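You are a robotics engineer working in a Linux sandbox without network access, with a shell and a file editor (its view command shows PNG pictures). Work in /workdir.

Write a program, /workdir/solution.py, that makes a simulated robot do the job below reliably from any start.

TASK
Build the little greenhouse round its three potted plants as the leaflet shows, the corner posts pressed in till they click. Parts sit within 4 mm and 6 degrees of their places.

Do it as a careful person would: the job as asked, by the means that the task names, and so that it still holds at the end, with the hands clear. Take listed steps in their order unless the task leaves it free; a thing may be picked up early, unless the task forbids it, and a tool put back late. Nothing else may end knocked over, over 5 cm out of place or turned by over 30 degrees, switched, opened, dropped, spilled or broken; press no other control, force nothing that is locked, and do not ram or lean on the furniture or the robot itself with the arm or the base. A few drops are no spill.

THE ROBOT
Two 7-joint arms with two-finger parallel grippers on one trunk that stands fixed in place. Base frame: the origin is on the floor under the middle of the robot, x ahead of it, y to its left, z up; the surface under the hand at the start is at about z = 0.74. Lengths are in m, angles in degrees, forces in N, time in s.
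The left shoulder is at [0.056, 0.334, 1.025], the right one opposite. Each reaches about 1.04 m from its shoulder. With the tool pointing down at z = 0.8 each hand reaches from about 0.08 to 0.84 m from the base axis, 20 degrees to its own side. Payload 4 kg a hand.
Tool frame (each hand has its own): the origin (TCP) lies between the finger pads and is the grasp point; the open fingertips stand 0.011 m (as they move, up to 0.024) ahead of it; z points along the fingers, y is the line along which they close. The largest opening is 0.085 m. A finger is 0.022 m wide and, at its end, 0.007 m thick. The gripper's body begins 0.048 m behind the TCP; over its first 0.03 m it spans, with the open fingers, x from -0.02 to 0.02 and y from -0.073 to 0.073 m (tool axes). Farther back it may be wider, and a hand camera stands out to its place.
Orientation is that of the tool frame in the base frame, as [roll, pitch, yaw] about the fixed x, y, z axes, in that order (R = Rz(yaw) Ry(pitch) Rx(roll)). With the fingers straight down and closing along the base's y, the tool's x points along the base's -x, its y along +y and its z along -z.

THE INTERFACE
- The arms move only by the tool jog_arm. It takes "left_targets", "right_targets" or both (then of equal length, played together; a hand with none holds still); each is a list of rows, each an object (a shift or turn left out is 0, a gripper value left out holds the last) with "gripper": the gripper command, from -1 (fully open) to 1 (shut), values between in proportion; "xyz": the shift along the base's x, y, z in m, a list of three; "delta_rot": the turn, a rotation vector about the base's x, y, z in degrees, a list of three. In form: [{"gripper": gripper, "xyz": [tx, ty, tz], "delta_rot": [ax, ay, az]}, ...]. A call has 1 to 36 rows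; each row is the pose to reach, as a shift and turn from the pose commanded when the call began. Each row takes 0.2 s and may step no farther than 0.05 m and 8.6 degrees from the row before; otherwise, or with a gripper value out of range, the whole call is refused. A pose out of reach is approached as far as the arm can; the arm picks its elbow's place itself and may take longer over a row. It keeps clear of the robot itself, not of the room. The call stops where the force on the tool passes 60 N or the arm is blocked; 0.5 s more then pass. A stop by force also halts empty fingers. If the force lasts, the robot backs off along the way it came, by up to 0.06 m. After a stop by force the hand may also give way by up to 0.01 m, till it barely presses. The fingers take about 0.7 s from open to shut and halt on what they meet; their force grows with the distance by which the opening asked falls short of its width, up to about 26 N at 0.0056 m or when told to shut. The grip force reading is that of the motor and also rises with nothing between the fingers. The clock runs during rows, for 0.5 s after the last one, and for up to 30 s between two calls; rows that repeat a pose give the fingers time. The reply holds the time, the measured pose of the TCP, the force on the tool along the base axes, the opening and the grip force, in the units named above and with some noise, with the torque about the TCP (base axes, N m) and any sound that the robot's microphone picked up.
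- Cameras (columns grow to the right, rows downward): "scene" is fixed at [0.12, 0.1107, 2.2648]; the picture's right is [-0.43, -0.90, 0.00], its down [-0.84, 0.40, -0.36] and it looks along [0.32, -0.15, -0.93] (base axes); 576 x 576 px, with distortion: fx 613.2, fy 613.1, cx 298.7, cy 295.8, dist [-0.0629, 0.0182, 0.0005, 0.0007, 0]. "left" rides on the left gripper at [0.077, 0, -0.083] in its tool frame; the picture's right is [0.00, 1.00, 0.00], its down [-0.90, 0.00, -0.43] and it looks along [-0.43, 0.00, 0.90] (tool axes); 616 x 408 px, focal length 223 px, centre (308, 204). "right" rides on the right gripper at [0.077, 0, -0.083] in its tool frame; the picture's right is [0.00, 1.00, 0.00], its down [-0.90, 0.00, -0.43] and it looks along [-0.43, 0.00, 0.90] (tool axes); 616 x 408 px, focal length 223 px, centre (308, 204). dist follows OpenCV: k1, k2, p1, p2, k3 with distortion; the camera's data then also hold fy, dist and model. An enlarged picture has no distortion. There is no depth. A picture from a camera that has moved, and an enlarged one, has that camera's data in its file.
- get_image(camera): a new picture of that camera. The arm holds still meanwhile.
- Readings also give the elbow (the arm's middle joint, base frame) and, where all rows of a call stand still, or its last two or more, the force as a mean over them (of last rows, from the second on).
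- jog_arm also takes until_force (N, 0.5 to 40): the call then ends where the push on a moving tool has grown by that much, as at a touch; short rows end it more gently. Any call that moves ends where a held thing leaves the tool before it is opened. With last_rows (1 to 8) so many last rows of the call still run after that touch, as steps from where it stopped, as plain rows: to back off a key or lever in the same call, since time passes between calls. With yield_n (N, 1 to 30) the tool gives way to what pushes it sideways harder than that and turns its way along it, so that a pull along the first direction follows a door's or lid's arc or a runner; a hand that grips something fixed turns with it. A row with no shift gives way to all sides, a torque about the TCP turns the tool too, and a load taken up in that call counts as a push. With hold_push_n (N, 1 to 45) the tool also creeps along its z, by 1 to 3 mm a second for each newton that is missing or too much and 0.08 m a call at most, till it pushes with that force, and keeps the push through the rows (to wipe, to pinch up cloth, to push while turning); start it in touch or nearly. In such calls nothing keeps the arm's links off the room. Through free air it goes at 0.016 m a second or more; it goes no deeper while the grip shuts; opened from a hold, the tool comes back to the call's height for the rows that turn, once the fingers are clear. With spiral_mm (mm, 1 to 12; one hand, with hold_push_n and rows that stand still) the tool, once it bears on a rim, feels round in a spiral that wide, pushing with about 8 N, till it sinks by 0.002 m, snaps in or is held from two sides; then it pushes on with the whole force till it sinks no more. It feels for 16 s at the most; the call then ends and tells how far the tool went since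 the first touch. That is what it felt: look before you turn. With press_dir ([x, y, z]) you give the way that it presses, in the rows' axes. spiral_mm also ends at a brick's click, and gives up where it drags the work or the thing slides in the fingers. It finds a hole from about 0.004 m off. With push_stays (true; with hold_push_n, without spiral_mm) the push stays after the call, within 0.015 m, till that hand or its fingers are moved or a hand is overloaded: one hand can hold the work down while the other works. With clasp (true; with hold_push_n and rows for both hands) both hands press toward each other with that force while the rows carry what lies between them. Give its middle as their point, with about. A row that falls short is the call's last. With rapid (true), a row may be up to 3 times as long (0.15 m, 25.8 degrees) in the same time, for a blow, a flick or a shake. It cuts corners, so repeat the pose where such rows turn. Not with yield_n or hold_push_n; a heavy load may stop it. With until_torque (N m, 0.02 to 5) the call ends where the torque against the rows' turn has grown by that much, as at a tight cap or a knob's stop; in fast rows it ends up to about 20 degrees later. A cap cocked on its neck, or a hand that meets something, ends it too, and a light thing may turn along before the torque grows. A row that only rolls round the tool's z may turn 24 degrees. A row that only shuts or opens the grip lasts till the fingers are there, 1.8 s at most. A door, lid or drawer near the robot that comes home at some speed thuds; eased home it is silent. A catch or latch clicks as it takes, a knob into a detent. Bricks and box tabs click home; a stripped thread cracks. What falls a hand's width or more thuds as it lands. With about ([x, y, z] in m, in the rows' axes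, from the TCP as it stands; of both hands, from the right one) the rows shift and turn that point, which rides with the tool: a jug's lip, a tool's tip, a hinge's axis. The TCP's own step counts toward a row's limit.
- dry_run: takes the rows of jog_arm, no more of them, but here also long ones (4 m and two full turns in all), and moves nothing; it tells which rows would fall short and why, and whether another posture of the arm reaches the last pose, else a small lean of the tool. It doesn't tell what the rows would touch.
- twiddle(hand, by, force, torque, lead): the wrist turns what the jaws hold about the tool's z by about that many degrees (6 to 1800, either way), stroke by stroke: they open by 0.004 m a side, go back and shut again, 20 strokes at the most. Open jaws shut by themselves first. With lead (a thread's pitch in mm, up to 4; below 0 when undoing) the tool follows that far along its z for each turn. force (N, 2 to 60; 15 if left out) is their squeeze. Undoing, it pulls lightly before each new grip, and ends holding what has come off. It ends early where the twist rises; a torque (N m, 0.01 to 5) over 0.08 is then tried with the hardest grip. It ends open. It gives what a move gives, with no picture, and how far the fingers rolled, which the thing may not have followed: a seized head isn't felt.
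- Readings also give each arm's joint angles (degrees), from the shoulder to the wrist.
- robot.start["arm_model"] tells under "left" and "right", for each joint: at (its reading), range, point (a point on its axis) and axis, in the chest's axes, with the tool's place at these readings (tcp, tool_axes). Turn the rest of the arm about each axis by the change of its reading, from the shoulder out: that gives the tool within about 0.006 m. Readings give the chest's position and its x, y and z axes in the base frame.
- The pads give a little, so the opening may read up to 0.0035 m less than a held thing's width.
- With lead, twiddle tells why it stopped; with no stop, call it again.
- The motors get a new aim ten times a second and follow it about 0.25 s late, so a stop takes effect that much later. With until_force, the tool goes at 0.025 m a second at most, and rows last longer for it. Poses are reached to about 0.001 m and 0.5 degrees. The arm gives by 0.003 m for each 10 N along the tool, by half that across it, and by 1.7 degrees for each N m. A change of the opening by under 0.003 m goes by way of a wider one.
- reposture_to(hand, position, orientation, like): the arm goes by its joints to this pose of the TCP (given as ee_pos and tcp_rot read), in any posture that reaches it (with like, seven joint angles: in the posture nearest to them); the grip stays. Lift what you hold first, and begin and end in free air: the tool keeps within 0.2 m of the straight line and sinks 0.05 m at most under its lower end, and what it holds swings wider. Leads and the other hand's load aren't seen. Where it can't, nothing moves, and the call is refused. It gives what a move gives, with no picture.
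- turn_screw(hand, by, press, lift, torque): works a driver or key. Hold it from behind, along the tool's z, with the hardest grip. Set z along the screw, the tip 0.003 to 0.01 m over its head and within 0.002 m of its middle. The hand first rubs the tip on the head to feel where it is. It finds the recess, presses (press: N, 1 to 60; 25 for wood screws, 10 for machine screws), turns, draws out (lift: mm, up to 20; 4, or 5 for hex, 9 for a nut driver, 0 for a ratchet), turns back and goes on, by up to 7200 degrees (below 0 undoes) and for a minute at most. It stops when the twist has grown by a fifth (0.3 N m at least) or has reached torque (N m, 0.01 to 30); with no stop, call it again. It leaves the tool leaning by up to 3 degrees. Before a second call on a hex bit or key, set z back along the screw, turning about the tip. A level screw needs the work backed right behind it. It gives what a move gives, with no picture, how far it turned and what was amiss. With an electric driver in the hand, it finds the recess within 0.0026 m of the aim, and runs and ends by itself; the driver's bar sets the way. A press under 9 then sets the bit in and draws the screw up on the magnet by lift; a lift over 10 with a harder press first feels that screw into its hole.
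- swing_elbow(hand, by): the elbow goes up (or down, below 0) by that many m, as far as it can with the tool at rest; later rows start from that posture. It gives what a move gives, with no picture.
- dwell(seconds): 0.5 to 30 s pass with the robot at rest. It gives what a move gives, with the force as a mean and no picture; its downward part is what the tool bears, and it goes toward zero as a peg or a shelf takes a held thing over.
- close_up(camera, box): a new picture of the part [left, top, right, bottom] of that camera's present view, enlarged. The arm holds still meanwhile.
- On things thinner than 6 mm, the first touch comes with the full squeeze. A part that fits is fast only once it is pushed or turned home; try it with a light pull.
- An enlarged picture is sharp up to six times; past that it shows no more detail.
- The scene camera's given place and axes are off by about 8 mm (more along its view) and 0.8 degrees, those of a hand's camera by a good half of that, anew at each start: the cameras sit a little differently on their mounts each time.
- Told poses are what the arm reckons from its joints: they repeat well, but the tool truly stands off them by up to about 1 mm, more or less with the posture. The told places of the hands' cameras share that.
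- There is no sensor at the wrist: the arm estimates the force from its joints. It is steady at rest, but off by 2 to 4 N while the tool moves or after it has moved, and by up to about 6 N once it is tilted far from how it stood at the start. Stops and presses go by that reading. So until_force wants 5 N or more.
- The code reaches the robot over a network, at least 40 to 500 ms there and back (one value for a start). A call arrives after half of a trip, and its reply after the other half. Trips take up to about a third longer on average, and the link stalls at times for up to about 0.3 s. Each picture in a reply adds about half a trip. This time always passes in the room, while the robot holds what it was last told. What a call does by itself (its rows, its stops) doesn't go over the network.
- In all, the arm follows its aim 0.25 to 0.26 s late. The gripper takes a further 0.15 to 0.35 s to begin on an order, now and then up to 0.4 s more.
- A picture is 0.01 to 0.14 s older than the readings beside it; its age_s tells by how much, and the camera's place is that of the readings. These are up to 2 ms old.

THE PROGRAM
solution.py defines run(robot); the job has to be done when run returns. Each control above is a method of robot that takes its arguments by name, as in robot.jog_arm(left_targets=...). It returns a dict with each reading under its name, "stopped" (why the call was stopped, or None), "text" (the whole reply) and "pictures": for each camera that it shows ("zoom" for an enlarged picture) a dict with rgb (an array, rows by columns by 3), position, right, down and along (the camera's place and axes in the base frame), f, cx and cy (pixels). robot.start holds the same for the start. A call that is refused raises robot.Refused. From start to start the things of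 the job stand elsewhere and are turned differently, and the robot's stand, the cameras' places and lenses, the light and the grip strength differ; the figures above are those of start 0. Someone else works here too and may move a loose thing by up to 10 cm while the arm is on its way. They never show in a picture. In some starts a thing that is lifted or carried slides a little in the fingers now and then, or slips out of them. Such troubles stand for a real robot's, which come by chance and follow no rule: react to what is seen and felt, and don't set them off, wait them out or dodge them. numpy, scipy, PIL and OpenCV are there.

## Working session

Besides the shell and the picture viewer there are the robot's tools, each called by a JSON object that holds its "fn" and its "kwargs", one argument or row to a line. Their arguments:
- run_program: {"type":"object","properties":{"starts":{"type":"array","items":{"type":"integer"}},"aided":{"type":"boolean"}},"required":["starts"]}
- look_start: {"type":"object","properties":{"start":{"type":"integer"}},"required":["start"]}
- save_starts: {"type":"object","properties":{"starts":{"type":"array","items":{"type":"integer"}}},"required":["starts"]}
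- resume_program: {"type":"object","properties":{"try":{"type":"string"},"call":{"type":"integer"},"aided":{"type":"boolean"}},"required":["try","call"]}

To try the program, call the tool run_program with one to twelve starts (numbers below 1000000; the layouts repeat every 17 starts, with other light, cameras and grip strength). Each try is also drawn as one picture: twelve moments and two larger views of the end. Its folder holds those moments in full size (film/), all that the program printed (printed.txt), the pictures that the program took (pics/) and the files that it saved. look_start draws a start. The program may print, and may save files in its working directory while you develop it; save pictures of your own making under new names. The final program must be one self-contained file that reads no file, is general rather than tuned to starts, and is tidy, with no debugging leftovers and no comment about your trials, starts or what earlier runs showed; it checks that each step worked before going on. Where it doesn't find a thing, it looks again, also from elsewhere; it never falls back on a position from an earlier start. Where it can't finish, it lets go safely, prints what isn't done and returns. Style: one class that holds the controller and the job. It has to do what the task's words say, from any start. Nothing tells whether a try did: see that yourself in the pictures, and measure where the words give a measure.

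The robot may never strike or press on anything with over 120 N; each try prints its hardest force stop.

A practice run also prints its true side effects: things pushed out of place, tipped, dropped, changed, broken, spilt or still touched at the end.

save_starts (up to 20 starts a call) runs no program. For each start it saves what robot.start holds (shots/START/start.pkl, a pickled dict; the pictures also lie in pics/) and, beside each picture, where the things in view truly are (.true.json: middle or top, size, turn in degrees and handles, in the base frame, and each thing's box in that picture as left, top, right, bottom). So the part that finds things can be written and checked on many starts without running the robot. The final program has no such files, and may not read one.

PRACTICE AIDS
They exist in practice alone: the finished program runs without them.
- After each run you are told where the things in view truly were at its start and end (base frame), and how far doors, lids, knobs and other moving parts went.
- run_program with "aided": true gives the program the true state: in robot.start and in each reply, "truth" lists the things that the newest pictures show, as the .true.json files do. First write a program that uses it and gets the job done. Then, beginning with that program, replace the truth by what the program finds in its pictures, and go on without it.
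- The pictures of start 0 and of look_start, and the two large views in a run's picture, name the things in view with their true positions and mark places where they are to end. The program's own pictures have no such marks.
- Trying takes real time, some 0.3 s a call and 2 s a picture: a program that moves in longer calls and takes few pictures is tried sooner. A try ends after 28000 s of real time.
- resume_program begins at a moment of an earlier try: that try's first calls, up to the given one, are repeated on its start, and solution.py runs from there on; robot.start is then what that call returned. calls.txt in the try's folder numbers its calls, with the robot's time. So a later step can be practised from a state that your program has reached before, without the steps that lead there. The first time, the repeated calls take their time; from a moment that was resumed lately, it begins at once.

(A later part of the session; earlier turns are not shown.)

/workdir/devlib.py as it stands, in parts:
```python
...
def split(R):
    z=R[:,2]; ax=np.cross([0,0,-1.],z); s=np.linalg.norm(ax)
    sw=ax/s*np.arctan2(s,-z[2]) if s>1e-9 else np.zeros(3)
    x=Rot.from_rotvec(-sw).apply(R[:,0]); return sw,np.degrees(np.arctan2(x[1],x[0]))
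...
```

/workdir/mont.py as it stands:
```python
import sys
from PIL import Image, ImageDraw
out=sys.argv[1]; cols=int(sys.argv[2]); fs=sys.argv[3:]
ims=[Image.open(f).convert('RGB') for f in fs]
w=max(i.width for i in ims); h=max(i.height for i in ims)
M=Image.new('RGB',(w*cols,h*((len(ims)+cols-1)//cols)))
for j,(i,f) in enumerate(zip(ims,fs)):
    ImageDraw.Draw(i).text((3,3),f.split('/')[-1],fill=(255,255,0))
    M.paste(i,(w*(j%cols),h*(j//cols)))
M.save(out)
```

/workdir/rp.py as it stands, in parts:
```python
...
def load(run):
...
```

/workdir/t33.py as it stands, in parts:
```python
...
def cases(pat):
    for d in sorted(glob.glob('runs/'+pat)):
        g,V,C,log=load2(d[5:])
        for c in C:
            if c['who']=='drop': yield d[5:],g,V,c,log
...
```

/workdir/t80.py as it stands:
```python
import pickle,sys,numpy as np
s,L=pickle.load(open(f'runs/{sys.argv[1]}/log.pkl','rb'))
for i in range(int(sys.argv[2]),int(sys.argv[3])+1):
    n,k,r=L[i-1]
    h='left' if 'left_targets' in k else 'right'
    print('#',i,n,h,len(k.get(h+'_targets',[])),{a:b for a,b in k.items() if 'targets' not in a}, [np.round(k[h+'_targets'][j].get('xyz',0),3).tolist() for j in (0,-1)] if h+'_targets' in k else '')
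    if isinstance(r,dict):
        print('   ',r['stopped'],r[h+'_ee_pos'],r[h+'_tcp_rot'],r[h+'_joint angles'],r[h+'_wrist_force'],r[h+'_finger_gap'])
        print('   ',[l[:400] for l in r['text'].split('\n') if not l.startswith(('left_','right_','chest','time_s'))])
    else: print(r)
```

```bash
cd /workdir; python3 - <<'E'
import glob,re
for f in sorted(glob.glob('runs/*/dev.txt')):
    plan=''
    for l in open(f):
        if ' cost ' in l: plan=l.strip()[:110]
        m=re.match(r'\s+aim #(\d+) n\d q ([\d.]+) step \[([^\]]+)\](.*?)track',l)
        if m:
            s=[float(x) for x in m.group(3).split()]
            if abs(s[2])>3.5: print(f.split('/')[1],'|',plan,'|',m.group(1),m.group(2),s,m.group(4))
E
```

```text
010_start0 | #206 t=308 near left post: left cost 0.2 lean 12 yaw 0>0 from [776.9 317.6 768.9] | 219 0.60 [-0.6, 0.1, -4.3, -0.1, 0.6, 0.0]  err [ 0.4 -0.1 -3.1] yaw 0.5 tilt 0.6/0 
010_start0 | #253 t=377 left wall pane: left cost 1.6 lean 12 yaw 90>0 from [623.1 356.4 749.2] | 266 0.70 [-0.0, 0.5, -14.2, -0.1, -0.0, 0.2]  err [ -0.1   0.  -15.3] yaw 0.5 tilt 0.2/1 
010_start0 | #372 t=560 near roof pane: right cost 3.7 lean 45 yaw 6>0 from [551.4 321.9 755.5] | 385 0.73 [-0.3, 2.8, -6.4, 1.8, 0.6, -0.7]  err [-0.1  0.1 -5.1] yaw 0.6 tilt 22.3/24 
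010_start11 | #159 t=242 far left post: left cost 0.2 lean 12 yaw -0>-0 from [682.4 349.2 765.5] | 172 0.61 [-0.7, 0.1, -3.7, 0.1, 0.7, -0.0]  err [-0.3  0.9 -2.7] yaw -0.2 tilt 0.9/0 
010_start11 | #185 t=272 near right post: left cost 0.2 lean 12 yaw 0>-0 from [682.5 408.7 767.7] | 198 0.67 [-0.8, 0.3, -3.6, 0.2, 0.7, 0.0]  err [ 0.6  0.6 -3.4] yaw -0.1 tilt 0.7/0 
010_start11 | #185 t=272 near right post: left cost 0.2 lean 12 yaw 0>-0 from [682.5 408.7 767.7] | 204 0.62 [0.4, -0.1, -25.6, -0.1, 0.1, -0.0]  err [  1.    0.8 -26.7] yaw -0.1 tilt 0.4/0 
010_start11 | #214 t=306 near left post: left cost 0.2 lean 12 yaw -0>-0 from [682.8 468.8 767.1] | 227 0.65 [-0.7, -0.0, -4.0, -0.2, 0.5, 0.0]  err [ 0.5  1.  -2.7] yaw -0.2 tilt 0.6/0 
010_start11 | #237 t=335 right wall pane: left cost 1.6 lean 12 yaw 90>-0 from [529.  449.1 747.4] | 253 0.85 [0.0, 0.1, -4.9, 0.0, -0.0, -0.2]  err [ 0.1  1.4 -7.8] yaw 0.5 tilt 0.2/0 
010_start11 | #475 t=686 ridge cap: left cost 1.4 lean 12 yaw 90>-90 from [399.5 380.2 762.7] | 492 0.76 [2.0, -0.1, -8.1, 0.0, -1.9, 0.2]  err [-0.4 -1.5 -8.5] yaw 0.1 tilt 2.0/0 
010_start12 | #250 t=478 right wall pane: left cost 3.8 lean 30 yaw -90>0 from [630.4 211.5 748.7] | 263 0.67 [-0.1, 0.7, -19.2, -0.0, 0.0, 0.1]  err [ -1.2   0.6 -18.8] yaw 0.1 tilt 0.3/1 
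010_start12 | #271 t=525 left wall pane: left cost 1.6 lean 12 yaw -90>0 from [629.3 350.8 749. ] | 284 0.85 [-0.0, 0.3, -9.5, -0.0, 0.0, -0.0]  err [ -6.8   0.2 -10.2] yaw -0.2 tilt 0.2/1 
010_start12 | #330 t=620 left wall pane: left cost 1.6 lean 12 yaw -90>0 from [630.6 351.8 749. ] | 343 0.91 [-0.0, 0.5, -13.7, -0.1, -0.0, 0.1]  err [ -6.7   0.1 -13.8] yaw 0.1 tilt 0.2/1 
010_start12 | #423 t=778 left wall pane: left cost 1.6 lean 12 yaw -90>0 from [630.3 352.1 749.1] | 436 0.60 [-0.0, 0.1, -15.0, -0.0, -0.0, 0.4]  err [-0.6 -0.4 -8. ] yaw 0.7 tilt 0.2/3 
010_start13 | #469 t=804 near wall pane: left cost 0.9 lean 12 yaw -89>90 from [638.7 328.  748.3] | 484 0.65 [-0.0, 0.1, -20.3, -0.0, 0.0, 0.1]  err [0.1 3.1 5.4] yaw 0.2 tilt 0.1/0 
010_start13 | #469 t=804 near wall pane: left cost 0.9 lean 12 yaw -89>90 from [638.7 328.  748.3] | 489 0.95 [-0.0, 0.1, -15.7, -0.0, 0.0, -0.0]  err [-0.3  3.4 -9.7] yaw -0.4 tilt 0.1/0 
010_start13 | #628 t=1072 ridge cap: right cost 1.3 lean 12 yaw -62>90 from [402.  106.3 749.5] | 642 0.75 [1.0, -0.1, -4.6, 0.0, -1.2, 0.1]  err [-0.4  0.8 -6.9] yaw -0.2 tilt 1.0/2 
010_start2 | #194 t=372 far left post: left cost 0.2 lean 12 yaw -3>-0 from [689.1 379.4 763.1] | 210 0.67 [-0.2, -0.1, -19.3, -0.1, -0.1, 0.1]  err [ -0.5   0.7 -16.8] yaw -0.5 tilt 0.2/2 
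010_start2 | #257 t=480 near left post: left cost 0.2 lean 12 yaw -3>-0 from [685.7 317.7 769.2] | 273 0.57 [0.6, -0.1, -18.4, -0.2, -0.9, 0.0]  err [ -0.1   0.5 -18.5] yaw -0.2 tilt 0.8/1 
010_start2 | #286 t=531 right wall pane: left cost 1.5 lean 12 yaw 87>-0 from [532.6 368.1 746.6] | 299 0.35 [0.0, 0.1, -15.0, 0.0, 0.0, -0.1]  err [ -0.1   0.3 -17.8] yaw -0.1 tilt 0.2/1 
010_start2 | #286 t=531 right wall pane: left cost 1.5 lean 12 yaw 87>-0 from [532.6 368.1 746.6] | 302 0.52 [-0.1, -0.0, -20.0, 0.0, 0.0, -0.0]  err [  0.4   0.3 -38.8] yaw -0.2 tilt 0.2/0 
010_start2 | #286 t=531 right wall pane: left cost 1.5 lean 12 yaw 87>-0 from [532.6 368.1 746.6] | 305 0.50 [-0.1, -0.0, -20.1, 0.0, 0.0, 0.0]  err [ -0.3  -0.  -57.9] yaw -0.2 tilt 0.2/0 
010_start6 | #289 t=410 left wall pane: left cost 1.6 lean 12 yaw 88>0 from [579.8 460.1 747.2] | 302 0.65 [-0.0, 0.1, -10.2, -0.0, -0.0, -0.1]  err [-2.4 -0.3  6. ] yaw 0.0 tilt 0.1/6 
010_start6 | #348 t=483 left wall pane: left cost 1.5 lean 12 yaw 87>0 from [580.7 464.9 749.4] | 366 0.85 [0.1, -0.4, -9.2, 0.1, -0.0, -0.1]  err [-0.5 -0.8 -8.6] yaw -0.4 tilt 0.4/0 
010_start6 | #467 t=660 near wall pane: left cost 0.9 lean 12 yaw 88>-90 from [628.6 386.3 747.7] | 483 0.88 [-0.0, 0.0, -5.4, -0.0, 0.0, -0.0]  err [-1.1  1.2  3.7] yaw 0.0 tilt 0.3/2 
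010_start6 | #657 t=927 near roof pane: left cost 3.5 lean 30 yaw -32>-27 from [512.5 392.8 756.3] | 674 0.52 [0.1, 10.1, -22.6, -0.3, -0.0, -0.0]  err [  0.1  -0.5 -24.6] yaw -2.6 tilt 24.6/22 
010_start6 | #730 t=1014 near roof pane: right cost 4.0 lean 37 yaw 31>26 from [502.1 392.8 756.8] | 744 0.58 [-1.1, 1.9, -4.3, -0.2, 2.2, -1.1]  err [-1.5 -0.4 -4.7] yaw 0.0 tilt 24.2/24 
010_start7 | #377 t=560 near wall pane: left cost 0.9 lean 12 yaw -90>-90 from [681.2 280.7 748.8] | 390 0.58 [-0.0, -0.2, -9.9, -0.0, 0.0, 0.0]  err [  0.4   0.4 -10.8] yaw -0.5 tilt 0.5/0 
010_start8 | #84 t=145 potted white ghost plant: left cost 0.3 lean 12 yaw 0>-60 from [505.6 -27.1 740.2] | 98 0.92 [-0.6, -0.0, -14.1, 0.2, -0.4, 0.0]  err [-0.9  0.2 -0.5] yaw 0.0 tilt 0.5/0 
010_start8 | #108 t=183 potted golden sedum: right cost 0.4 lean 12 yaw -30>-60 from [ 525.5 -233.1  748.4] | 122 0.91 [-0.5, -0.0, -12.9, 0.2, -0.0, -0.0]  err [-0.2 -0.  -1.4] yaw 0.0 tilt 0.3/1 
010_start8 | #132 t=218 far right post: left cost 4.9 lean 37 yaw -1>0 from [782.6 190.3 766.2] | 146 0.77 [1.3, -0.1, -3.8, 0.1, -0.4, -0.0]  err [-0.2 -0.1 -2. ] yaw 0.1 tilt 0.5/0 
010_start8 | #299 t=489 near wall pane: left cost 1.1 lean 12 yaw -90>-90 from [730.6 280.4 748.8] | 312 0.95 [-0.1, 0.0, -24.7, -0.0, -0.0, -0.1]  err [ -0.6  -0.3 -24.9] yaw 0.3 tilt 0.2/0 
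010_start8 | #361 t=578 roof frame: right cost 2.2 lean 30 yaw 90>90 from [ 709.7 -288.   749.5] | 374 0.88 [0.9, -0.2, -3.6, -0.2, -2.4, -0.2]  err [0.1 0.3 0.8] yaw -0.3 tilt 2.2/2 
010_start9 | #179 t=313 near right post: left cost 0.2 lean 12 yaw -1>0 from [728.9 190.7 765.3] | 192 0.64 [-0.6, -0.0, -3.6, 0.0, 0.6, 0.0]  err [ 0.6 -0.5 -2.8] yaw 0.1 tilt 0.6/0 
010_start9 | #202 t=346 near left post: left cost 0.2 lean 12 yaw -1>0 from [730.2 250.3 765.5] | 218 0.62 [-1.2, 0.1, -5.5, 0.0, 1.6, 0.0]  err [ 0.8  0.1 -1.2] yaw 0.3 tilt 1.3/0 
010_start9 | #228 t=382 right wall pane: left cost 3.0 lean 22 yaw 89>0 from [578.4 353.2 748.8] | 244 0.63 [-0.0, -0.4, -14.4, 0.1, 0.0, 0.1]  err [ -0.   -0.2 -14.9] yaw 0.1 tilt 0.2/0 
010_start9 | #304 t=525 near wall pane: left cost 0.9 lean 12 yaw 89>-90 from [678.2 281.4 748.2] | 319 0.79 [0.0, -0.3, -9.7, 0.0, 0.0, -0.1]  err [ -0.1  -0.7 -10.5] yaw -0.2 tilt 0.1/0 
011_start50 | #115 t=182 potted golden sedum: left cost 0.3 lean 12 yaw 0>-60 from [492.7  -0.5 740. ] | 128 0.95 [1.5, -0.3, -12.7, 0.0, -3.1, 0.0]  err [-0.5 -0.4 -0.9] yaw 0.0 tilt 2.9/3 
012_start36 | #449 t=667 far roof pane: right cost 0.9 lean 0 yaw 0>0 from [ 509.8 -304.6  756.4] | 462 0.97 [0.2, 0.1, -3.6, 0.2, 0.2, 4.0]  err [ 0.1 -0.3 -0.1] yaw -0.2 tilt 24.1/24 
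012_start41 | #200 t=301 near left post: left cost 0.2 lean 12 yaw 0>-0 from [733.2 309.5 764.5] | 213 0.92 [-0.0, -0.1, -3.6, 0.2, -0.2, -0.0]  err [-0.  -0.6 -0.8] yaw -0.1 tilt 0.4/0 
012_start45 | #347 t=529 roof frame: right cost 0.8 lean 12 yaw -83>90 from [ 625.7 -263.2  748.1] | 362 0.95 [0.7, -0.0, -4.4, 0.1, -0.1, -0.1]  err [ 0.4 -0.1 -0.6] yaw -0.0 tilt 0.1/0 
013_start43 | #271 t=470 far wall pane: left cost 1.7 lean 22 yaw 89>-90 from [678.2 280.3 748.5] | 285 0.77 [3.4, -0.1, -3.8, 0.0, -2.3, -0.2]  err [-0.5 -1.  -0.2] yaw -0.2 tilt 2.6/2 
013_start61 | #129 t=250 potted golden sedum: right cost 0.3 lean 12 yaw -0>60 from [ 659.  -139.6  747. ] | 143 0.94 [1.1, 0.1, -14.3, -0.2, -1.4, 0.0]  err [ 0.1 -0.7 -1.5] yaw 0.0 tilt 1.1/1 
013_start62 | #230 t=415 near right post: left cost 0.2 lean 12 yaw 2>-0 from [683.7 469.9 765. ] | 243 0.89 [1.1, -0.3, -9.4, -0.1, -2.0, -0.1]  err [-0.5 -0.6 -1.5] yaw 0.6 tilt 1.9/1 
013_start64 | #137 t=238 far right post: left cost 0.2 lean 12 yaw 0>0 from [682.7 360.1 764.9] | 157 0.84 [-1.5, 0.2, -5.7, 0.1, 1.1, 0.0]  err [ 0.2 -0.1 -0.8] yaw 0.3 tilt 0.9/1 
013_start64 | #253 t=438 left wall pane: left cost 1.6 lean 12 yaw 90>0 from [528.7 258.9 748.3] | 266 0.66 [2.5, -0.1, -3.6, -0.1, -2.1, 0.0]  err [ 0.6  0.5 -0.1] yaw 0.1 tilt 2.2/2 
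013_start64 | #281 t=486 far wall pane: left cost 0.9 lean 12 yaw 90>-90 from [627.9 329.6 747.3] | 295 0.68 [2.1, 0.1, -6.2, 0.0, -1.9, 0.1]  err [ 0.1  0.1 -0.2] yaw 0.1 tilt 2.2/2 
013_start64 | #281 t=486 far wall pane: left cost 0.9 lean 12 yaw 90>-90 from [627.9 329.6 747.3] | 300 0.70 [0.8, 0.2, -3.6, 0.1, -0.7, 0.1]  err [ 0.5 -0.3 -0.4] yaw 0.4 tilt 0.5/0 
013_start64 | #345 t=596 roof frame: right cost 0.9 lean 12 yaw -90>90 from [ 634.5 -254.7  748.5] | 360 0.87 [1.1, 0.1, -6.1, 0.2, -0.3, 0.3]  err [-0.2 -0.4  0.1] yaw 0.3 tilt 0.3/0 
013_start66 | #311 t=483 far wall pane: left cost 3.7 lean 37 yaw 90>-90 from [680.3 379.5 748.8] | 325 0.78 [1.1, 0.3, -10.1, 0.1, -0.8, 0.1]  err [-0.3  0.6 -0.5] yaw 0.1 tilt 0.7/0 
014_start68 | #65 t=125 far right post: left cost 5.4 lean 37 yaw 0>0 from [776.1 198.  766.9] | 78 0.85 [0.8, -0.1, -3.9, 0.1, -0.4, 0.0]  err [0.3 0.1 1.1] yaw -0.0 tilt 0.6/1 
014_start73 | #63 t=100 far right post: left cost 0.2 lean 12 yaw 2>0 from [683.3 470.7 764.5] | 79 0.89 [-0.8, -0.1, -3.8, 0.0, 0.5, -0.0]  err [-0.3 -1.1  0.1] yaw -0.2 tilt 0.3/1 
014_start73 | #126 t=197 near left post: left cost 0.2 lean 12 yaw 1>0 from [683.3 410.2 765.4] | 139 0.81 [0.5, -0.1, -3.9, 0.1, -0.5, -0.0]  err [-0.3 -0.9  0.2] yaw -0.0 tilt 0.4/0 
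014_start81 | #65 t=130 far right post: left cost 0.2 lean 12 yaw 0>-0 from [684.5 360.1 765.5] | 78 0.91 [-1.0, -0.5, -5.7, 0.4, -0.2, -0.0]  err [-0.9 -1.9 -0.4] yaw -0.3 tilt 0.3/1 
015_start102 | #317 t=518 far wall pane: left cost 8.0 lean 45 yaw -90>-90 from [673.7 285.1 747.3] | 330 0.97 [0.5, 0.1, -11.4, 0.1, -0.5, 0.1]   
015_start129 | #407 t=689 near roof pane: right cost 4.4 lean 37 yaw 30>26 from [515.6 380.3 756.4] | 420 0.81 [-0.4, -0.1, -4.6, -0.4, 0.9, -1.6]   
015_start129 | #561 t=949 ridge cap: left cost 23.5 lean 15 yaw -70>90 from [423.7 252.7 748.3] | 578 0.77 [-1.8, -0.1, -4.2, 0.0, -0.2, -0.3]   
016_start201 | #460 t=768 far left post: left cost 0.2 lean 12 yaw -0>0 from [732.3 400.3 766.4] | 476 0.51 [1.0, 0.0, -19.3, 0.0, -1.0, 0.0]  err [ 7.3  0.5 11.6] yaw -2.0 tilt 0.6/0 
016_start201 | #460 t=768 far left post: left cost 0.2 lean 12 yaw -0>0 from [732.3 400.3 766.4] | 479 0.72 [-9.3, 0.3, -13.6, 0.2, 5.0, 0.1]  err [ 2.9  0.5 -2.7] yaw -1.6 tilt 4.2/0 
017_start208 | #196 t=313 near left post: left cost 0.2 lean 12 yaw 0>0 from [731.3 250.3 763.3] | 209 0.95 [0.2, -0.1, -4.7, 0.2, -0.2, -0.0]  err [ 0.2 -0.6 -0.7] yaw 0.4 tilt 0.3/0 
017_start208 | #334 t=536 far wall pane: left cost 1.6 lean 22 yaw 90>-90 from [678.7 279.2 748.2] | 350 0.76 [6.4, 0.1, -4.9, 0.1, -4.7, 0.1]  err [-0.3 -1.6 -0. ] yaw 0.2 tilt 4.8/5 
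017_start209 | #304 t=494 near wall pane: left cost 0.9 lean 12 yaw -90>-90 from [629.4 380.1 747.4] | 317 0.89 [0.3, -0.1, -18.9, -0.0, -0.1, 0.1]  err [-0.5 -1.8 -1.5] yaw 0.5 tilt 0.2/0 
017_start213 | #127 t=200 potted white ghost plant: right cost 0.5 lean 12 yaw 60>60 from [ 469.9 -391.6  746.8] | 141 0.98 [0.7, -0.3, -4.1, -0.0, -0.4, -0.0]  err [ 0.3 -0.5  0.3] yaw 0.0 tilt 0.7/1 
017_start216 | #127 t=196 potted white ghost plant: right cost 0.4 lean 12 yaw 30>60 from [ 538.1 -361.1  747.2] | 143 0.98 [0.6, 0.0, -5.1, -0.1, -0.2, 0.0]  err [-0.4  0.5  0.8] yaw 0.0 tilt 0.2/0 
017_start217 | #178 t=313 far right post: left cost 0.2 lean 12 yaw 0>-0 from [683.1 420.  765.4] | 192 0.85 [-0.5, -0.1, -9.6, 0.2, -0.2, 0.0]  err [-0.8 -0.3 -1.4] yaw -0.0 tilt 0.4/0 
017_start217 | #262 t=443 right wall pane: left cost 1.6 lean 12 yaw 90>-0 from [529.1 259.5 748.8] | 290 0.75 [-0.8, 0.2, -4.5, 0.0, 0.5, -0.0]  err [-0.6  0.4 -0.8] yaw -0.1 tilt 0.6/0 
017_start218 | #216 t=329 right wall pane: left cost 1.6 lean 12 yaw 90>-0 from [577.4 357.8 746.5] | 232 0.62 [4.7, -0.3, -14.0, -0.0, -3.1, 0.0]  err [ -0.7   0.4 -16.8] yaw -0.6 tilt 3.2/1 
019_start220 | #133 t=247 far right post: left cost 0.6 lean 22 yaw 1>-0 from [784.9 470.2 765.1] | 147 0.82 [-0.5, -0.6, -5.4, -0.2, 0.9, -0.1]  err [1.5 0.  2.9] yaw -0.2 tilt 0.9/1 
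019_start220 | #174 t=315 near right post: left cost 0.6 lean 22 yaw 1>-0 from [784.7 409.8 765.6] | 187 0.85 [-0.1, -0.7, -12.2, -0.5, -0.5, -0.1]  err [ 0.2  0.2 -1.4] yaw -0.1 tilt 0.5/0 
019_start222 | #146 t=252 potted golden sedum: right cost 0.4 lean 12 yaw 30>60 from [ 530.3 -455.1  741.5] | 159 0.94 [0.2, 0.2, -5.1, 0.1, -0.1, 0.0]  err [0.2 0.3 0.8] yaw 0.0 tilt 0.2/1 
019_start222 | #169 t=287 far right post: left cost 1.7 lean 30 yaw 1>-0 from [733.  190.  764.9] | 183 0.79 [0.1, 0.1, -4.2, -0.0, 0.3, -0.0]  err [-0.5 -0.   2. ] yaw 0.0 tilt 0.6/1 
019_start222 | #256 t=414 right wall pane: left cost 3.0 lean 22 yaw 90>-0 from [580.1 349.7 750.2] | 270 0.98 [3.8, -0.0, -4.7, -0.1, -2.7, 0.2]  err [0.2 0.2 1.3] yaw 0.1 tilt 2.8/3 
019_start226 | #218 t=353 right wall pane: left cost 1.6 lean 12 yaw 90>0 from [528.  449.8 749.5] | 232 0.98 [2.1, -0.1, -4.6, 0.1, -1.7, 0.2]  err [-0.8 -0.1  0.1] yaw 0.5 tilt 1.7/2 
019_start226 | #338 t=559 far wall pane: left cost 22.8 lean 0 yaw -88>-90 SKEW 20 from [592.3 299.3 748.4] | 352 0.84 [-0.8, 0.2, 6.9, -0.1, 0.3, -0.3]  err [ 1.4  0.3 -1.8] yaw 0.5 tilt 0.1/0 
020_start231 | #264 t=432 left wall pane: left cost 1.6 lean 12 yaw 90>-0 from [580.2 449.  746.9] | 277 0.97 [0.3, 0.1, -21.9, -0.1, 0.0, -0.0]  err [ 0.1  0.5 -0.5] yaw 0.7 tilt 0.3/0 
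020_start232 | #356 t=619 roof frame: right cost 0.8 lean 12 yaw -83>90 from [ 625.3 -264.1  748.7] | 371 0.97 [1.0, 0.1, -7.9, 0.2, -0.7, 0.1]  err [-0.2 -0.6  0.1] yaw 0.3 tilt 0.9/1 
021_start240 | #352 t=572 left wall pane: left cost 15.2 lean 42 yaw 142>-0 SKEW 20 from [588.  142.1 792.2] | 369 0.51 [-6.2, 0.0, 8.2, 0.1, 4.8, -0.2]  err [1.4 0.1 1.8] yaw 6.0 tilt 4.9/85 
021_start241 | #160 t=276 far left post: left cost 0.2 lean 12 yaw -0>-0 from [732.8 349.4 764.9] | 173 0.90 [-1.1, -0.2, -7.7, -0.0, -0.2, -0.0]  err [-1.3  0.2 -2.4] yaw -0.1 tilt 0.3/1 
021_start244 | #158 t=280 far left post: left cost 0.2 lean 12 yaw -2>0 from [728.9 295.7 764. ] | 171 0.91 [1.0, 0.5, -5.7, 0.6, 0.2, 0.0]  err [ 0.2 -0.3  0.5] yaw 0.3 tilt 0.8/1 
023_start305 | #196 t=336 near left post: left cost 0.7 lean 22 yaw -1>-0 from [784.1 289.1 771.4] | 209 0.88 [-0.6, -0.0, -3.7, 0.2, 0.7, -0.0]  err [ 0.4 -0.9  3. ] yaw 0.0 tilt 0.7/0 
037_start400 | #88 t=152 potted white ghost plant: right cost 0.5 lean 12 yaw 60>60 from [ 471.5 -392.7  747.3] | 102 1.00 [2.4, -0.1, -21.1, -0.1, -4.0, 0.0]  err [ 0.7 -0.9 -1. ] yaw 0.0 tilt 4.0/4 
037_start400 | #284 t=481 right wall pane: right cost 14.9 lean 0 yaw 1>-0 SKEW 45 from [586.9 170.  748.8] | 299 0.94 [-0.9, 0.2, 3.7, 0.2, 0.8, -0.1]  err [-0.5 -0.7 -0.2] yaw -0.4 tilt 0.8/2 
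037_start402 | #676 t=1173 far wall pane: left cost 0.9 lean 12 yaw -90>-90 from [580.7 380.6 747.7] | 690 0.87 [-0.3, 0.3, -3.7, 0.1, -0.0, 0.1]  err [-0.2  1.3 -1.2] yaw 0.3 tilt 0.3/1 
037_start404 | #274 t=496 right wall pane: left cost 1.6 lean 12 yaw 90>-0 from [530.  399.4 749.2] | 292 1.00 [0.6, 0.1, -20.4, -0.0, -0.2, 0.0]  err [0.2 0.5 0.6] yaw 0.3 tilt 0.2/0 
037_start404 | #358 t=657 left wall pane: left cost 5.8 lean 12 yaw -69>-0 from [575.1 220.1 749.4] | 374 0.64 [-1.2, 0.1, -22.1, -0.0, 0.7, -0.2]  err [-5.9 -0.6 -0.6] yaw -0.1 tilt 0.8/0 
037_start404 | #656 t=1222 near wall pane: right cost 15.4 lean 0 yaw 89>90 SKEW 45 from [473.2 182.8 761.6] | 671 0.97 [8.3, 0.0, -3.7, -0.2, -5.3, -0.6]  err [-0.   0.2  0.1] yaw -0.0 tilt 5.6/6 
```

```bash
cd /workdir; awk '/#790 t=1360/{f=1} f{print} /RESULT near/{exit}' runs/037_start402/dev.txt | cut -c1-330 | head -40; python3 t80.py 037_start402 797 805 | cut -c1-330; cat t73.py; cat src/c_vision.py | sed -n '/^def colour_maps/,$p'
```

```text
#790 t=1360 survey frame[ 626 -263  748] roof pane[ 510 -205  756] roof pane[464 381 755] cap[401 381 760] long pane[584 216 739]
TILTED [('long wall ', [0.585, 0.208, 0.786], 12), ('short wall', [0.574, -0.015, 0.809], 180)] FOUND [('long pane', [0.585, 0.207, 0.784], 10)]
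#790 t=1360 near wall pane: left cost 19.1 lean 0 yaw 2>90 from [584.4 215.7 738.7]  RELAY at [88.5  0.  86.5] tool 10
  reach_for #793 n1 q 0.95 step [-0.2  1.3 -0.2  0.9 -0.3 -0.2] err [-0.8 -0.1 -1.6] yaw 0.1 tilt 11.3/12 track [0. 0. 0. 0. 0. 0.]
  reach_for #797 n1 q 0.95 step [-0.1  0.3  0.1  0.6 -0.1  0.1] err [-1.  -0.3 -1.6] yaw 0.2 tilt 11.9/12 track [0. 0. 0. 0. 0. 0.]
  reach_for #797 n2 q 0.95 step [-0.   0.2  0.1  0.1  0.  -0. ] err [-1.  -0.2 -1.4] yaw 0.2 tilt 12.0/12 track [0. 0. 0. 0. 0. 0.]
  #801 t=1404.7 jog_arm ['left hand out of reach, approached as far as the arm can: row 7 (row 7: joint 6 at its end (1 is at the shoulder); short by 0.009 m and 0.0 degrees)']
  HAND 801 jog_arm [('l', 8)] [(0.0028, [-1.3, -0.4, -2.5], [18, 58, 11, 6, 3, 119, -13]), (0.0851, [-0.1, 1.7, 0.4], [78, 3, 62, 106, 3, 54, -18])] None
#801 t=1405 SETBACK the left arm was stopped on its way
  #803 t=1411.9 jog_arm ["stopped in row 21 (left hand): the force on the tool changed by as much as was asked; the commanded pose now lies on the row's line, as far along as the tool got"]
  #804 t=1413.3 jog_arm ["stopped in row 4 (left hand): the force on the tool changed by as much as was asked; the commanded pose now lies on the row's line, as far along as the tool got"]
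#846 t=1458 survey frame[ 625 -263  748] roof pane[465 381 755] roof pane[ 509 -205  757] cap[401 381 761] long pane[585 218 739]
TILTED [('long wall ', [0.585, 0.208, 0.786], 13), ('short wall', [0.574, -0.015, 0.809], 180)] FOUND [('long pane', [0.585, 0.208, 0.784], 12)]
#846 t=1458 near wall pane: left cost 19.3 lean 15 yaw 0>90 from [584.5 217.8 739. ]  RELAY at [88.5  0.  86.5] tool 19
  reach_for #849 n1 q 0.92 step [-0.9  0.3 -0.2  0.2 -0.1 -0.1] err [-1.2  0.2 -1.8] yaw -0.3 tilt 12.4/13 track [0. 0. 0. 0. 0. 0.]
  reach_for #853 n1 q 0.95 step [ 0.1  0.1 -0.   0.3  0.   0.1] err [-1.1  0.  -1.8] yaw -0.2 tilt 12.7/13 track [0. 0. 0. 0. 0. 0.]
  reach_for #853 n2 q 0.95 step [-0.1  0.2  0.   0.1  0.  -0.1] err [-1.1  0.2 -1.7] yaw -0.3 tilt 12.7/13 track [0. 0. 0. 0. 0. 0.]
  #856 t=1501.8 jog_arm ['stopped in row 6 (left hand): the held thing left the tool; the commanded pose is now the measured one']
#856 t=1502 SETBACK it did not come up cleanly in the fingers
RESULT near wall pane False 4
# 797 close_up right 0 {'camera': 'left', 'box': [122, 172, 478, 408]} 
# replay a survey after a fall from a resume run: run, dev run, seats done, kind, first call, last call
from cs import *
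run,dev,done,kind=sys.argv[1:5]; done=int(done); a,b=map(int,sys.argv[5:7])
g,V,C,log=load2(run); C=pickle.load(open(f'runs/{dev}/cases.pkl','rb'))[-1]
c=dict(C,others=C['others'][:1],calls=[n for n in V if a<=n<=b]); part,views=setup(g,V,c); g.parts.pop(); g.base.placed=True
for s in g.seats[:done]:
    q=Record(kind=s.kind,pose=None,plant=s.plant); g.settle(s,q,g.seat_pose(s)); g.parts.append(q)
r=log[0][2]; low=min(g.hands,key=lambda h:(r[h+'_finger_gap']>.08,r[h+'_ee_pos'][2])); g.fall=Record(kind=kind,spot=np.r_[r[low+'_ee_pos'][:2],g.table],site=g.seat_pose(g.seats[done]))
print(len(views),g.fall.spot)
g.overviews=lambda: views[:-3]; g.look_round=lambda *a: views[-3:]
cand=g.candidates
def candidates(k,views,count,hints,fallen):
    F=cand(k,views,count,hints,fallen)
    if k==kind:
        print(k,fallen)
        for f in F[:8]: print('   ',carry(f.pose,mid(g,k)).round(3),'n',f.pose[:3,1].round(2),'t',round(tilt(f.pose)),'q',round(f.quality,2),round(f.agreement,2),[round((distance(b,carry(inverse(p),carry(f.pose,g.shapes[k].points)))<-.5*MM).mean(),2) for b,p in g.bodies()][-2:])
    return F
g.candidates=candidates
t=time.time(); g.survey(); print(time.time()-t,[(p.kind,carry(p.pose,mid(g,p.kind)).round(3).tolist(),round(tilt(p.pose))) for p in g.parts if not p.placed])
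def colour_maps(views, colour):
    """Each view with a picture of two layers: its share of a colour, and where it is clear."""
    return [(view, np.dstack([colour_share(view.image, colour) * view.clear, view.clear]).astype(np.float32))
            for view in views]


def colour_at(maps, points):
    """The mean share of the colour at these points."""
    total = sum(sample(image, pixels[None])[0] * in_picture(view, pixels)[:, None]
                for view, image in maps for pixels in [project(view, points)])
    return np.mean(total[:, 0] / np.maximum(total[:, 1], 1))


def colour_layer(maps, corner, rows, columns, witnesses=1):
    """The share of the colour on a level grid that begins at the corner; rows go along x.

    It counts for less where fewer pictures than witnesses show the place.
    """
    total = 0
    for view, image in maps:
        lens = np.r_[np.c_[view.focal * np.eye(2), view.centre], [UP]]
        plane = lens @ inverse(view.camera)[:3] @ np.c_[(0, CELL, 0, 0), (CELL, 0, 0, 0), (*corner, 1)]
        total = total + cv2.warpPerspective(image, plane, (columns, rows), flags=cv2.INTER_LINEAR | cv2.WARP_INVERSE_MAP)
    return cv2.GaussianBlur(total[..., 0] / np.maximum(total[..., 1], witnesses), (0, 0), 0.7)


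def scattered(points, count=40):
    """So many of the points, spread as widely as can be."""
    chosen = [points[0]]
    gaps = np.full(len(points), np.inf)
    while len(chosen) < count:
        gaps = np.minimum(gaps, np.linalg.norm(points - chosen[-1], axis=1))
        chosen.append(points[gaps.argmax()])
    return np.array(chosen)


def probes(shape, resting=None):
    """Points in a model's solids, and points just outside them: beside them, if it is known how it rests."""
    random = np.random.default_rng(0)
    if resting is None:
        cloud = random.uniform(shape.corners.min(axis=0) - 9 * MM, shape.corners.max(axis=0) + 9 * MM, (40000, 3))
    else:
        cloud = shape.points[random.integers(len(shape.points), size=4000)] + random.normal(size=(4000, 3)) * 4 * MM
    depth = distance(shape.solid, cloud)
    beside = resting is None or ~hides(shape.solid, cloud - resting[2, :3], cloud + resting[2, :3])
    return (scattered(cloud[(depth < -0.9 * MM) & (depth > -3 * MM)]),
            scattered(cloud[beside & (depth > 6 * MM) & (depth < 9 * MM)]))


def propose(shape, rests, maps, count):
    """The poses where a colour best fills the model and not its rim. rests holds (pose, yaws) pairs."""
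    margin = int(0.16 / CELL)
    xs, ys = (np.arange(low - margin * CELL, high + margin * CELL, CELL) for low, high in AREA)
    rows, columns = len(xs) - 2 * margin, len(ys) - 2 * margin
    layers, proposals = {}, []

    def layer(level):
        if level not in layers:
            layers[level] = colour_layer(maps, (xs[0], ys[0], level * LAYER), len(xs), len(ys))
        return layers[level]

    for resting, yaws in rests:
        best, best_yaw = np.full((rows, columns), -np.inf, np.float32), np.zeros((rows, columns))
        inside, outside = probes(shape, resting)
        for yaw in yaws:
            score = np.zeros((rows, columns), np.float32)
            for points, add in ((inside, np.add), (outside, np.subtract)):
                cells = np.rint(carry(turn("z", yaw) @ resting, points) / (CELL, CELL, LAYER)).astype(int)
                for i, j, level in cells + (margin, margin, 0):
                    add(score, layer(level)[i:i + rows, j:j + columns], out=score)
            best_yaw[score > best] = yaw
            np.maximum(best, score, out=best)
        peaks = np.argwhere(best == cv2.dilate(best, np.ones((11, 11))))
        for i, j in peaks[np.argsort(-best[tuple(peaks.T)])[:count]]:
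            place = shift(xs[i + margin], ys[j + margin]) @ turn("z", best_yaw[i, j]) @ resting
            proposals.append((best[i, j] / len(inside), place))
    least = max(0.08, 0.3 * max(score for score, _ in proposals))
    return [place for score, place in proposals if score > least]


def tumble(shape, maps, spot, count):
    """The poses at any tilt, near a spot on the table, where a colour best fills the model and not its rim."""
    random, cell = np.random.default_rng(0), np.array([CELL, CELL, LAYER])
    corner, size = spot - (STRAY, STRAY, 0), (np.array([2 * STRAY, 2 * STRAY, 0.2]) / cell).astype(int)
    sharp = np.dstack([colour_layer(maps, corner + k * LAYER * UP, *size[:2], 3) for k in range(size[2])])
    sharp[[0, -1]] = sharp[:, [0, -1]] = sharp[..., -1] = 0
    blurred = gaussian_filter(sharp, (1.5, 1.5, 0.7))
    odds = np.maximum(sharp - gaussian_filter(sharp, (5, 5, 0)), 1e-3).ravel().astype(float) ** 4
    inside, outside = probes(shape)
    middle, variance = inside.mean(axis=0), inside.var(axis=0)
    levers = np.sqrt(variance.sum() - variance) + 5 * MM

    def scores(turns, places, field):
        points = (np.vstack([inside, outside]) - middle) @ turns.as_matrix().transpose(0, 2, 1) + places[:, None]
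        shares = field[tuple(np.clip(np.rint(points / cell).astype(int), 0, size - 1).T)]
        sunk = np.maximum(-points[:, :len(inside), 2].min(axis=1), 0)
        return shares[:len(inside)].mean(axis=0) - shares[len(inside):].mean(axis=0) - 30 * sunk

    turns = Rotation.random(60000, random)
    seeds = np.c_[np.unravel_index(random.choice(sharp.size, len(turns), p=odds / odds.sum()), size)] * cell
    places = seeds - turns.apply(random.choice(inside - middle, len(turns)))
    keep = np.argsort(-scores(turns, places, blurred))[:500]
    for step in np.geomspace(10, 1, 40) * MM:    # each of these climbs by itself
        steps = random.normal(size=(20 * len(keep), 6)) * np.tile(np.linspace(0, step, 20), len(keep))[:, None]
        parents = keep.repeat(20)
        turns, places = turns[parents] * Rotation.from_rotvec(steps[:, 3:] / levers), places[parents] + steps[:, :3]
        merit = scores(turns, places, blurred if step > 3 * MM else sharp)
        keep = 20 * np.arange(len(keep)) + merit.reshape(-1, 20).argmax(axis=1)
    chosen = []
    for k in keep[np.argsort(-merit[keep])]:
        if all(np.linalg.norm(places[k] - places[other]) > 0.012 for other in chosen):
            chosen.append(k)
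    return [pose(corner + places[k], turns[k].as_matrix()) @ pose(-middle) for k in chosen[:count]]Traceback (most recent call last):
  File "/workdir/t80.py", line 8, in <module>
    print('   ',r['stopped'],r[h+'_ee_pos'],r[h+'_tcp_rot'],r[h+'_joint angles'],r[h+'_wrist_force'],r[h+'_finger_gap'])
                             ~^^^^^^^^^^^^^
KeyError: 'right_ee_pos'
```

```bash
cd /workdir; cat ed.py cs.py pic2.py; grep -n "STRAY\|^AREA\|^CELL\|^LAYER" src/*.py | head; python3 - <<'E'
import pickle
C=pickle.load(open('runs/037_start400/cases.pkl','rb'))
for i,c in enumerate(C):
    if c['who']=='drop': print(i,c['kind'],c['fall'].spot.round(3),c['calls'])
E
```

```text
def sub(f,a,b):
    f='/workdir/src/'+f; s=open(f).read(); assert s.count(a)==1,(f,a,s.count(a)); open(f,'w').write(s.replace(a,b))
# replay of recorded measure cases
import os; os.environ['OMP_NUM_THREADS']=os.environ['OPENBLAS_NUM_THREADS']='1'
from rp import *
cv2.setNumThreads(1)
def load2(run):
    d=f'/workdir/runs/{run}'; start,log=pickle.load(open(d+'/log.pkl','rb'))[:2]
    g=Greenhouse(Record(start=start)); files=sorted(glob.glob(d+'/pics/*_zoom.png'),key=lambda f:int(f.split('/')[-1].split('_')[0])); V={}; files=files[len(files)-sum(n=='close_up' and isinstance(r,dict) for n,k,r in log):]
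    for i,(n,k,r) in enumerate(log):
        if not isinstance(r,dict): continue
        if n=='close_up':
            f=files.pop(0); h=k['camera']; P=r['pictures']['zoom']; tool=g.tool(h)
            V[i+1]=Record(hand=h,tool=tool,gap=g.gap(h),focal=P['f'],centre=np.array([P['cx'],P['cy']]),call=i+1,file=f,lenience=0,truth=r.get('truth'))
        elif 'left_ee_pos' in r: g.reading=r
    return g,V,pickle.load(open(d+'/cases.pkl','rb')),log
def setup(g,V,c):
    for h,(m,gain) in c['mounts'].items(): g.hands[h].mount,g.hands[h].gain=m,gain
    g.parts=[Record(kind=k,pose=T,placed=p,plant=None) for k,T,p in c['others']]; g.base=g.parts[0]; g.table=g.base.pose[2,3]-.022
    part=Record(kind=c['kind'],pose=c['guess'],placed=False,plant=None); g.parts.append(part); views=[]
    for n in c['calls']:
        v=Record(**vars(V[n])); v.rgb=cv2.imread(v.file)[:,:,::-1].copy(); v.grippers=[(bulk(gripper_solids(v.gap)[:7]),v.tool)]; views.append(g.develop(v))
    return part,views
def mid(g,kind): c=g.shapes[kind].corners; return (c.min(0)+c.max(0))/2
def truth(g,kind,T,view):
    L=view.truth or []
    if isinstance(L,dict): L=[t for x in L.values() for t in x]
    m=carry(T,mid(g,kind))
    return min([t for t in L if KIND.get(t['name'])==kind],key=lambda t:np.linalg.norm(m-t['centre']),default=None)
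def err(g,kind,T,view):
    t=truth(g,kind,T,view)
    return (carry(T,mid(g,kind))-t['centre'])*1000 if t else np.full(3,np.nan)
def crop(im,v,pts,k,w=300,h=400):
    px=project(v,pts); m=np.clip((px.min(0)+px.max(0))/2*k,(w/2,h/2),(616*k-w/2,408*k-h/2)).astype(int)
    return im[m[1]-h//2:m[1]+h//2,m[0]-w//2:m[0]+w//2]
import sys,glob,subprocess
run=sys.argv[1]
calls=[int(l.split()[0]) for l in open(f'runs/{run}/calls.txt') if 'close_up' in l]
F=dict(zip(calls,sorted(glob.glob(f'runs/{run}/pics/*_zoom.png'),key=lambda f:int(f.split('/')[-1].split('_')[0]))))
subprocess.run(['python3','mont.py','v/a.png','3' if len(sys.argv)>6 else '2']+[F[int(c)] for c in sys.argv[2:]])
src/c_vision.py:3:AREA = ((0.30, 0.88), (-0.60, 0.64))    # where things are sought: the ranges of x and y
src/c_vision.py:4:CELL, LAYER = 2.5 * MM, 4 * MM          # the grid on which they are sought
src/c_vision.py:5:STRAY = 0.24                            # how far round the spot where it fell a part is sought at any tilt
src/c_vision.py:274:    corner, size = spot - (STRAY, STRAY, 0), (np.array([2 * STRAY, 2 * STRAY, 0.2]) / cell).astype(int)
39 short pane [0.608 0.061 0.74 ] [236, 238, 241, 243, 246, 248, 251, 253, 256, 258, 261, 263, 266, 269, 273]
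49 short pane [0.609 0.136 0.74 ] [334, 336, 339, 341, 344, 346, 349, 351, 354, 356, 359, 361, 364, 368, 371]
50 short pane [0.609 0.136 0.74 ] [376, 378, 381, 383, 386, 388, 391, 393, 396, 398, 401, 403, 408, 412, 415]
51 short pane [0.609 0.136 0.74 ] [418, 420, 423, 425, 428, 430, 433, 435, 438, 440, 443, 445, 450, 454, 457]
53 short pane [0.609 0.136 0.74 ] [472, 474, 477, 479, 482, 484, 487, 489, 492, 494, 497, 499, 502, 506, 509]
```

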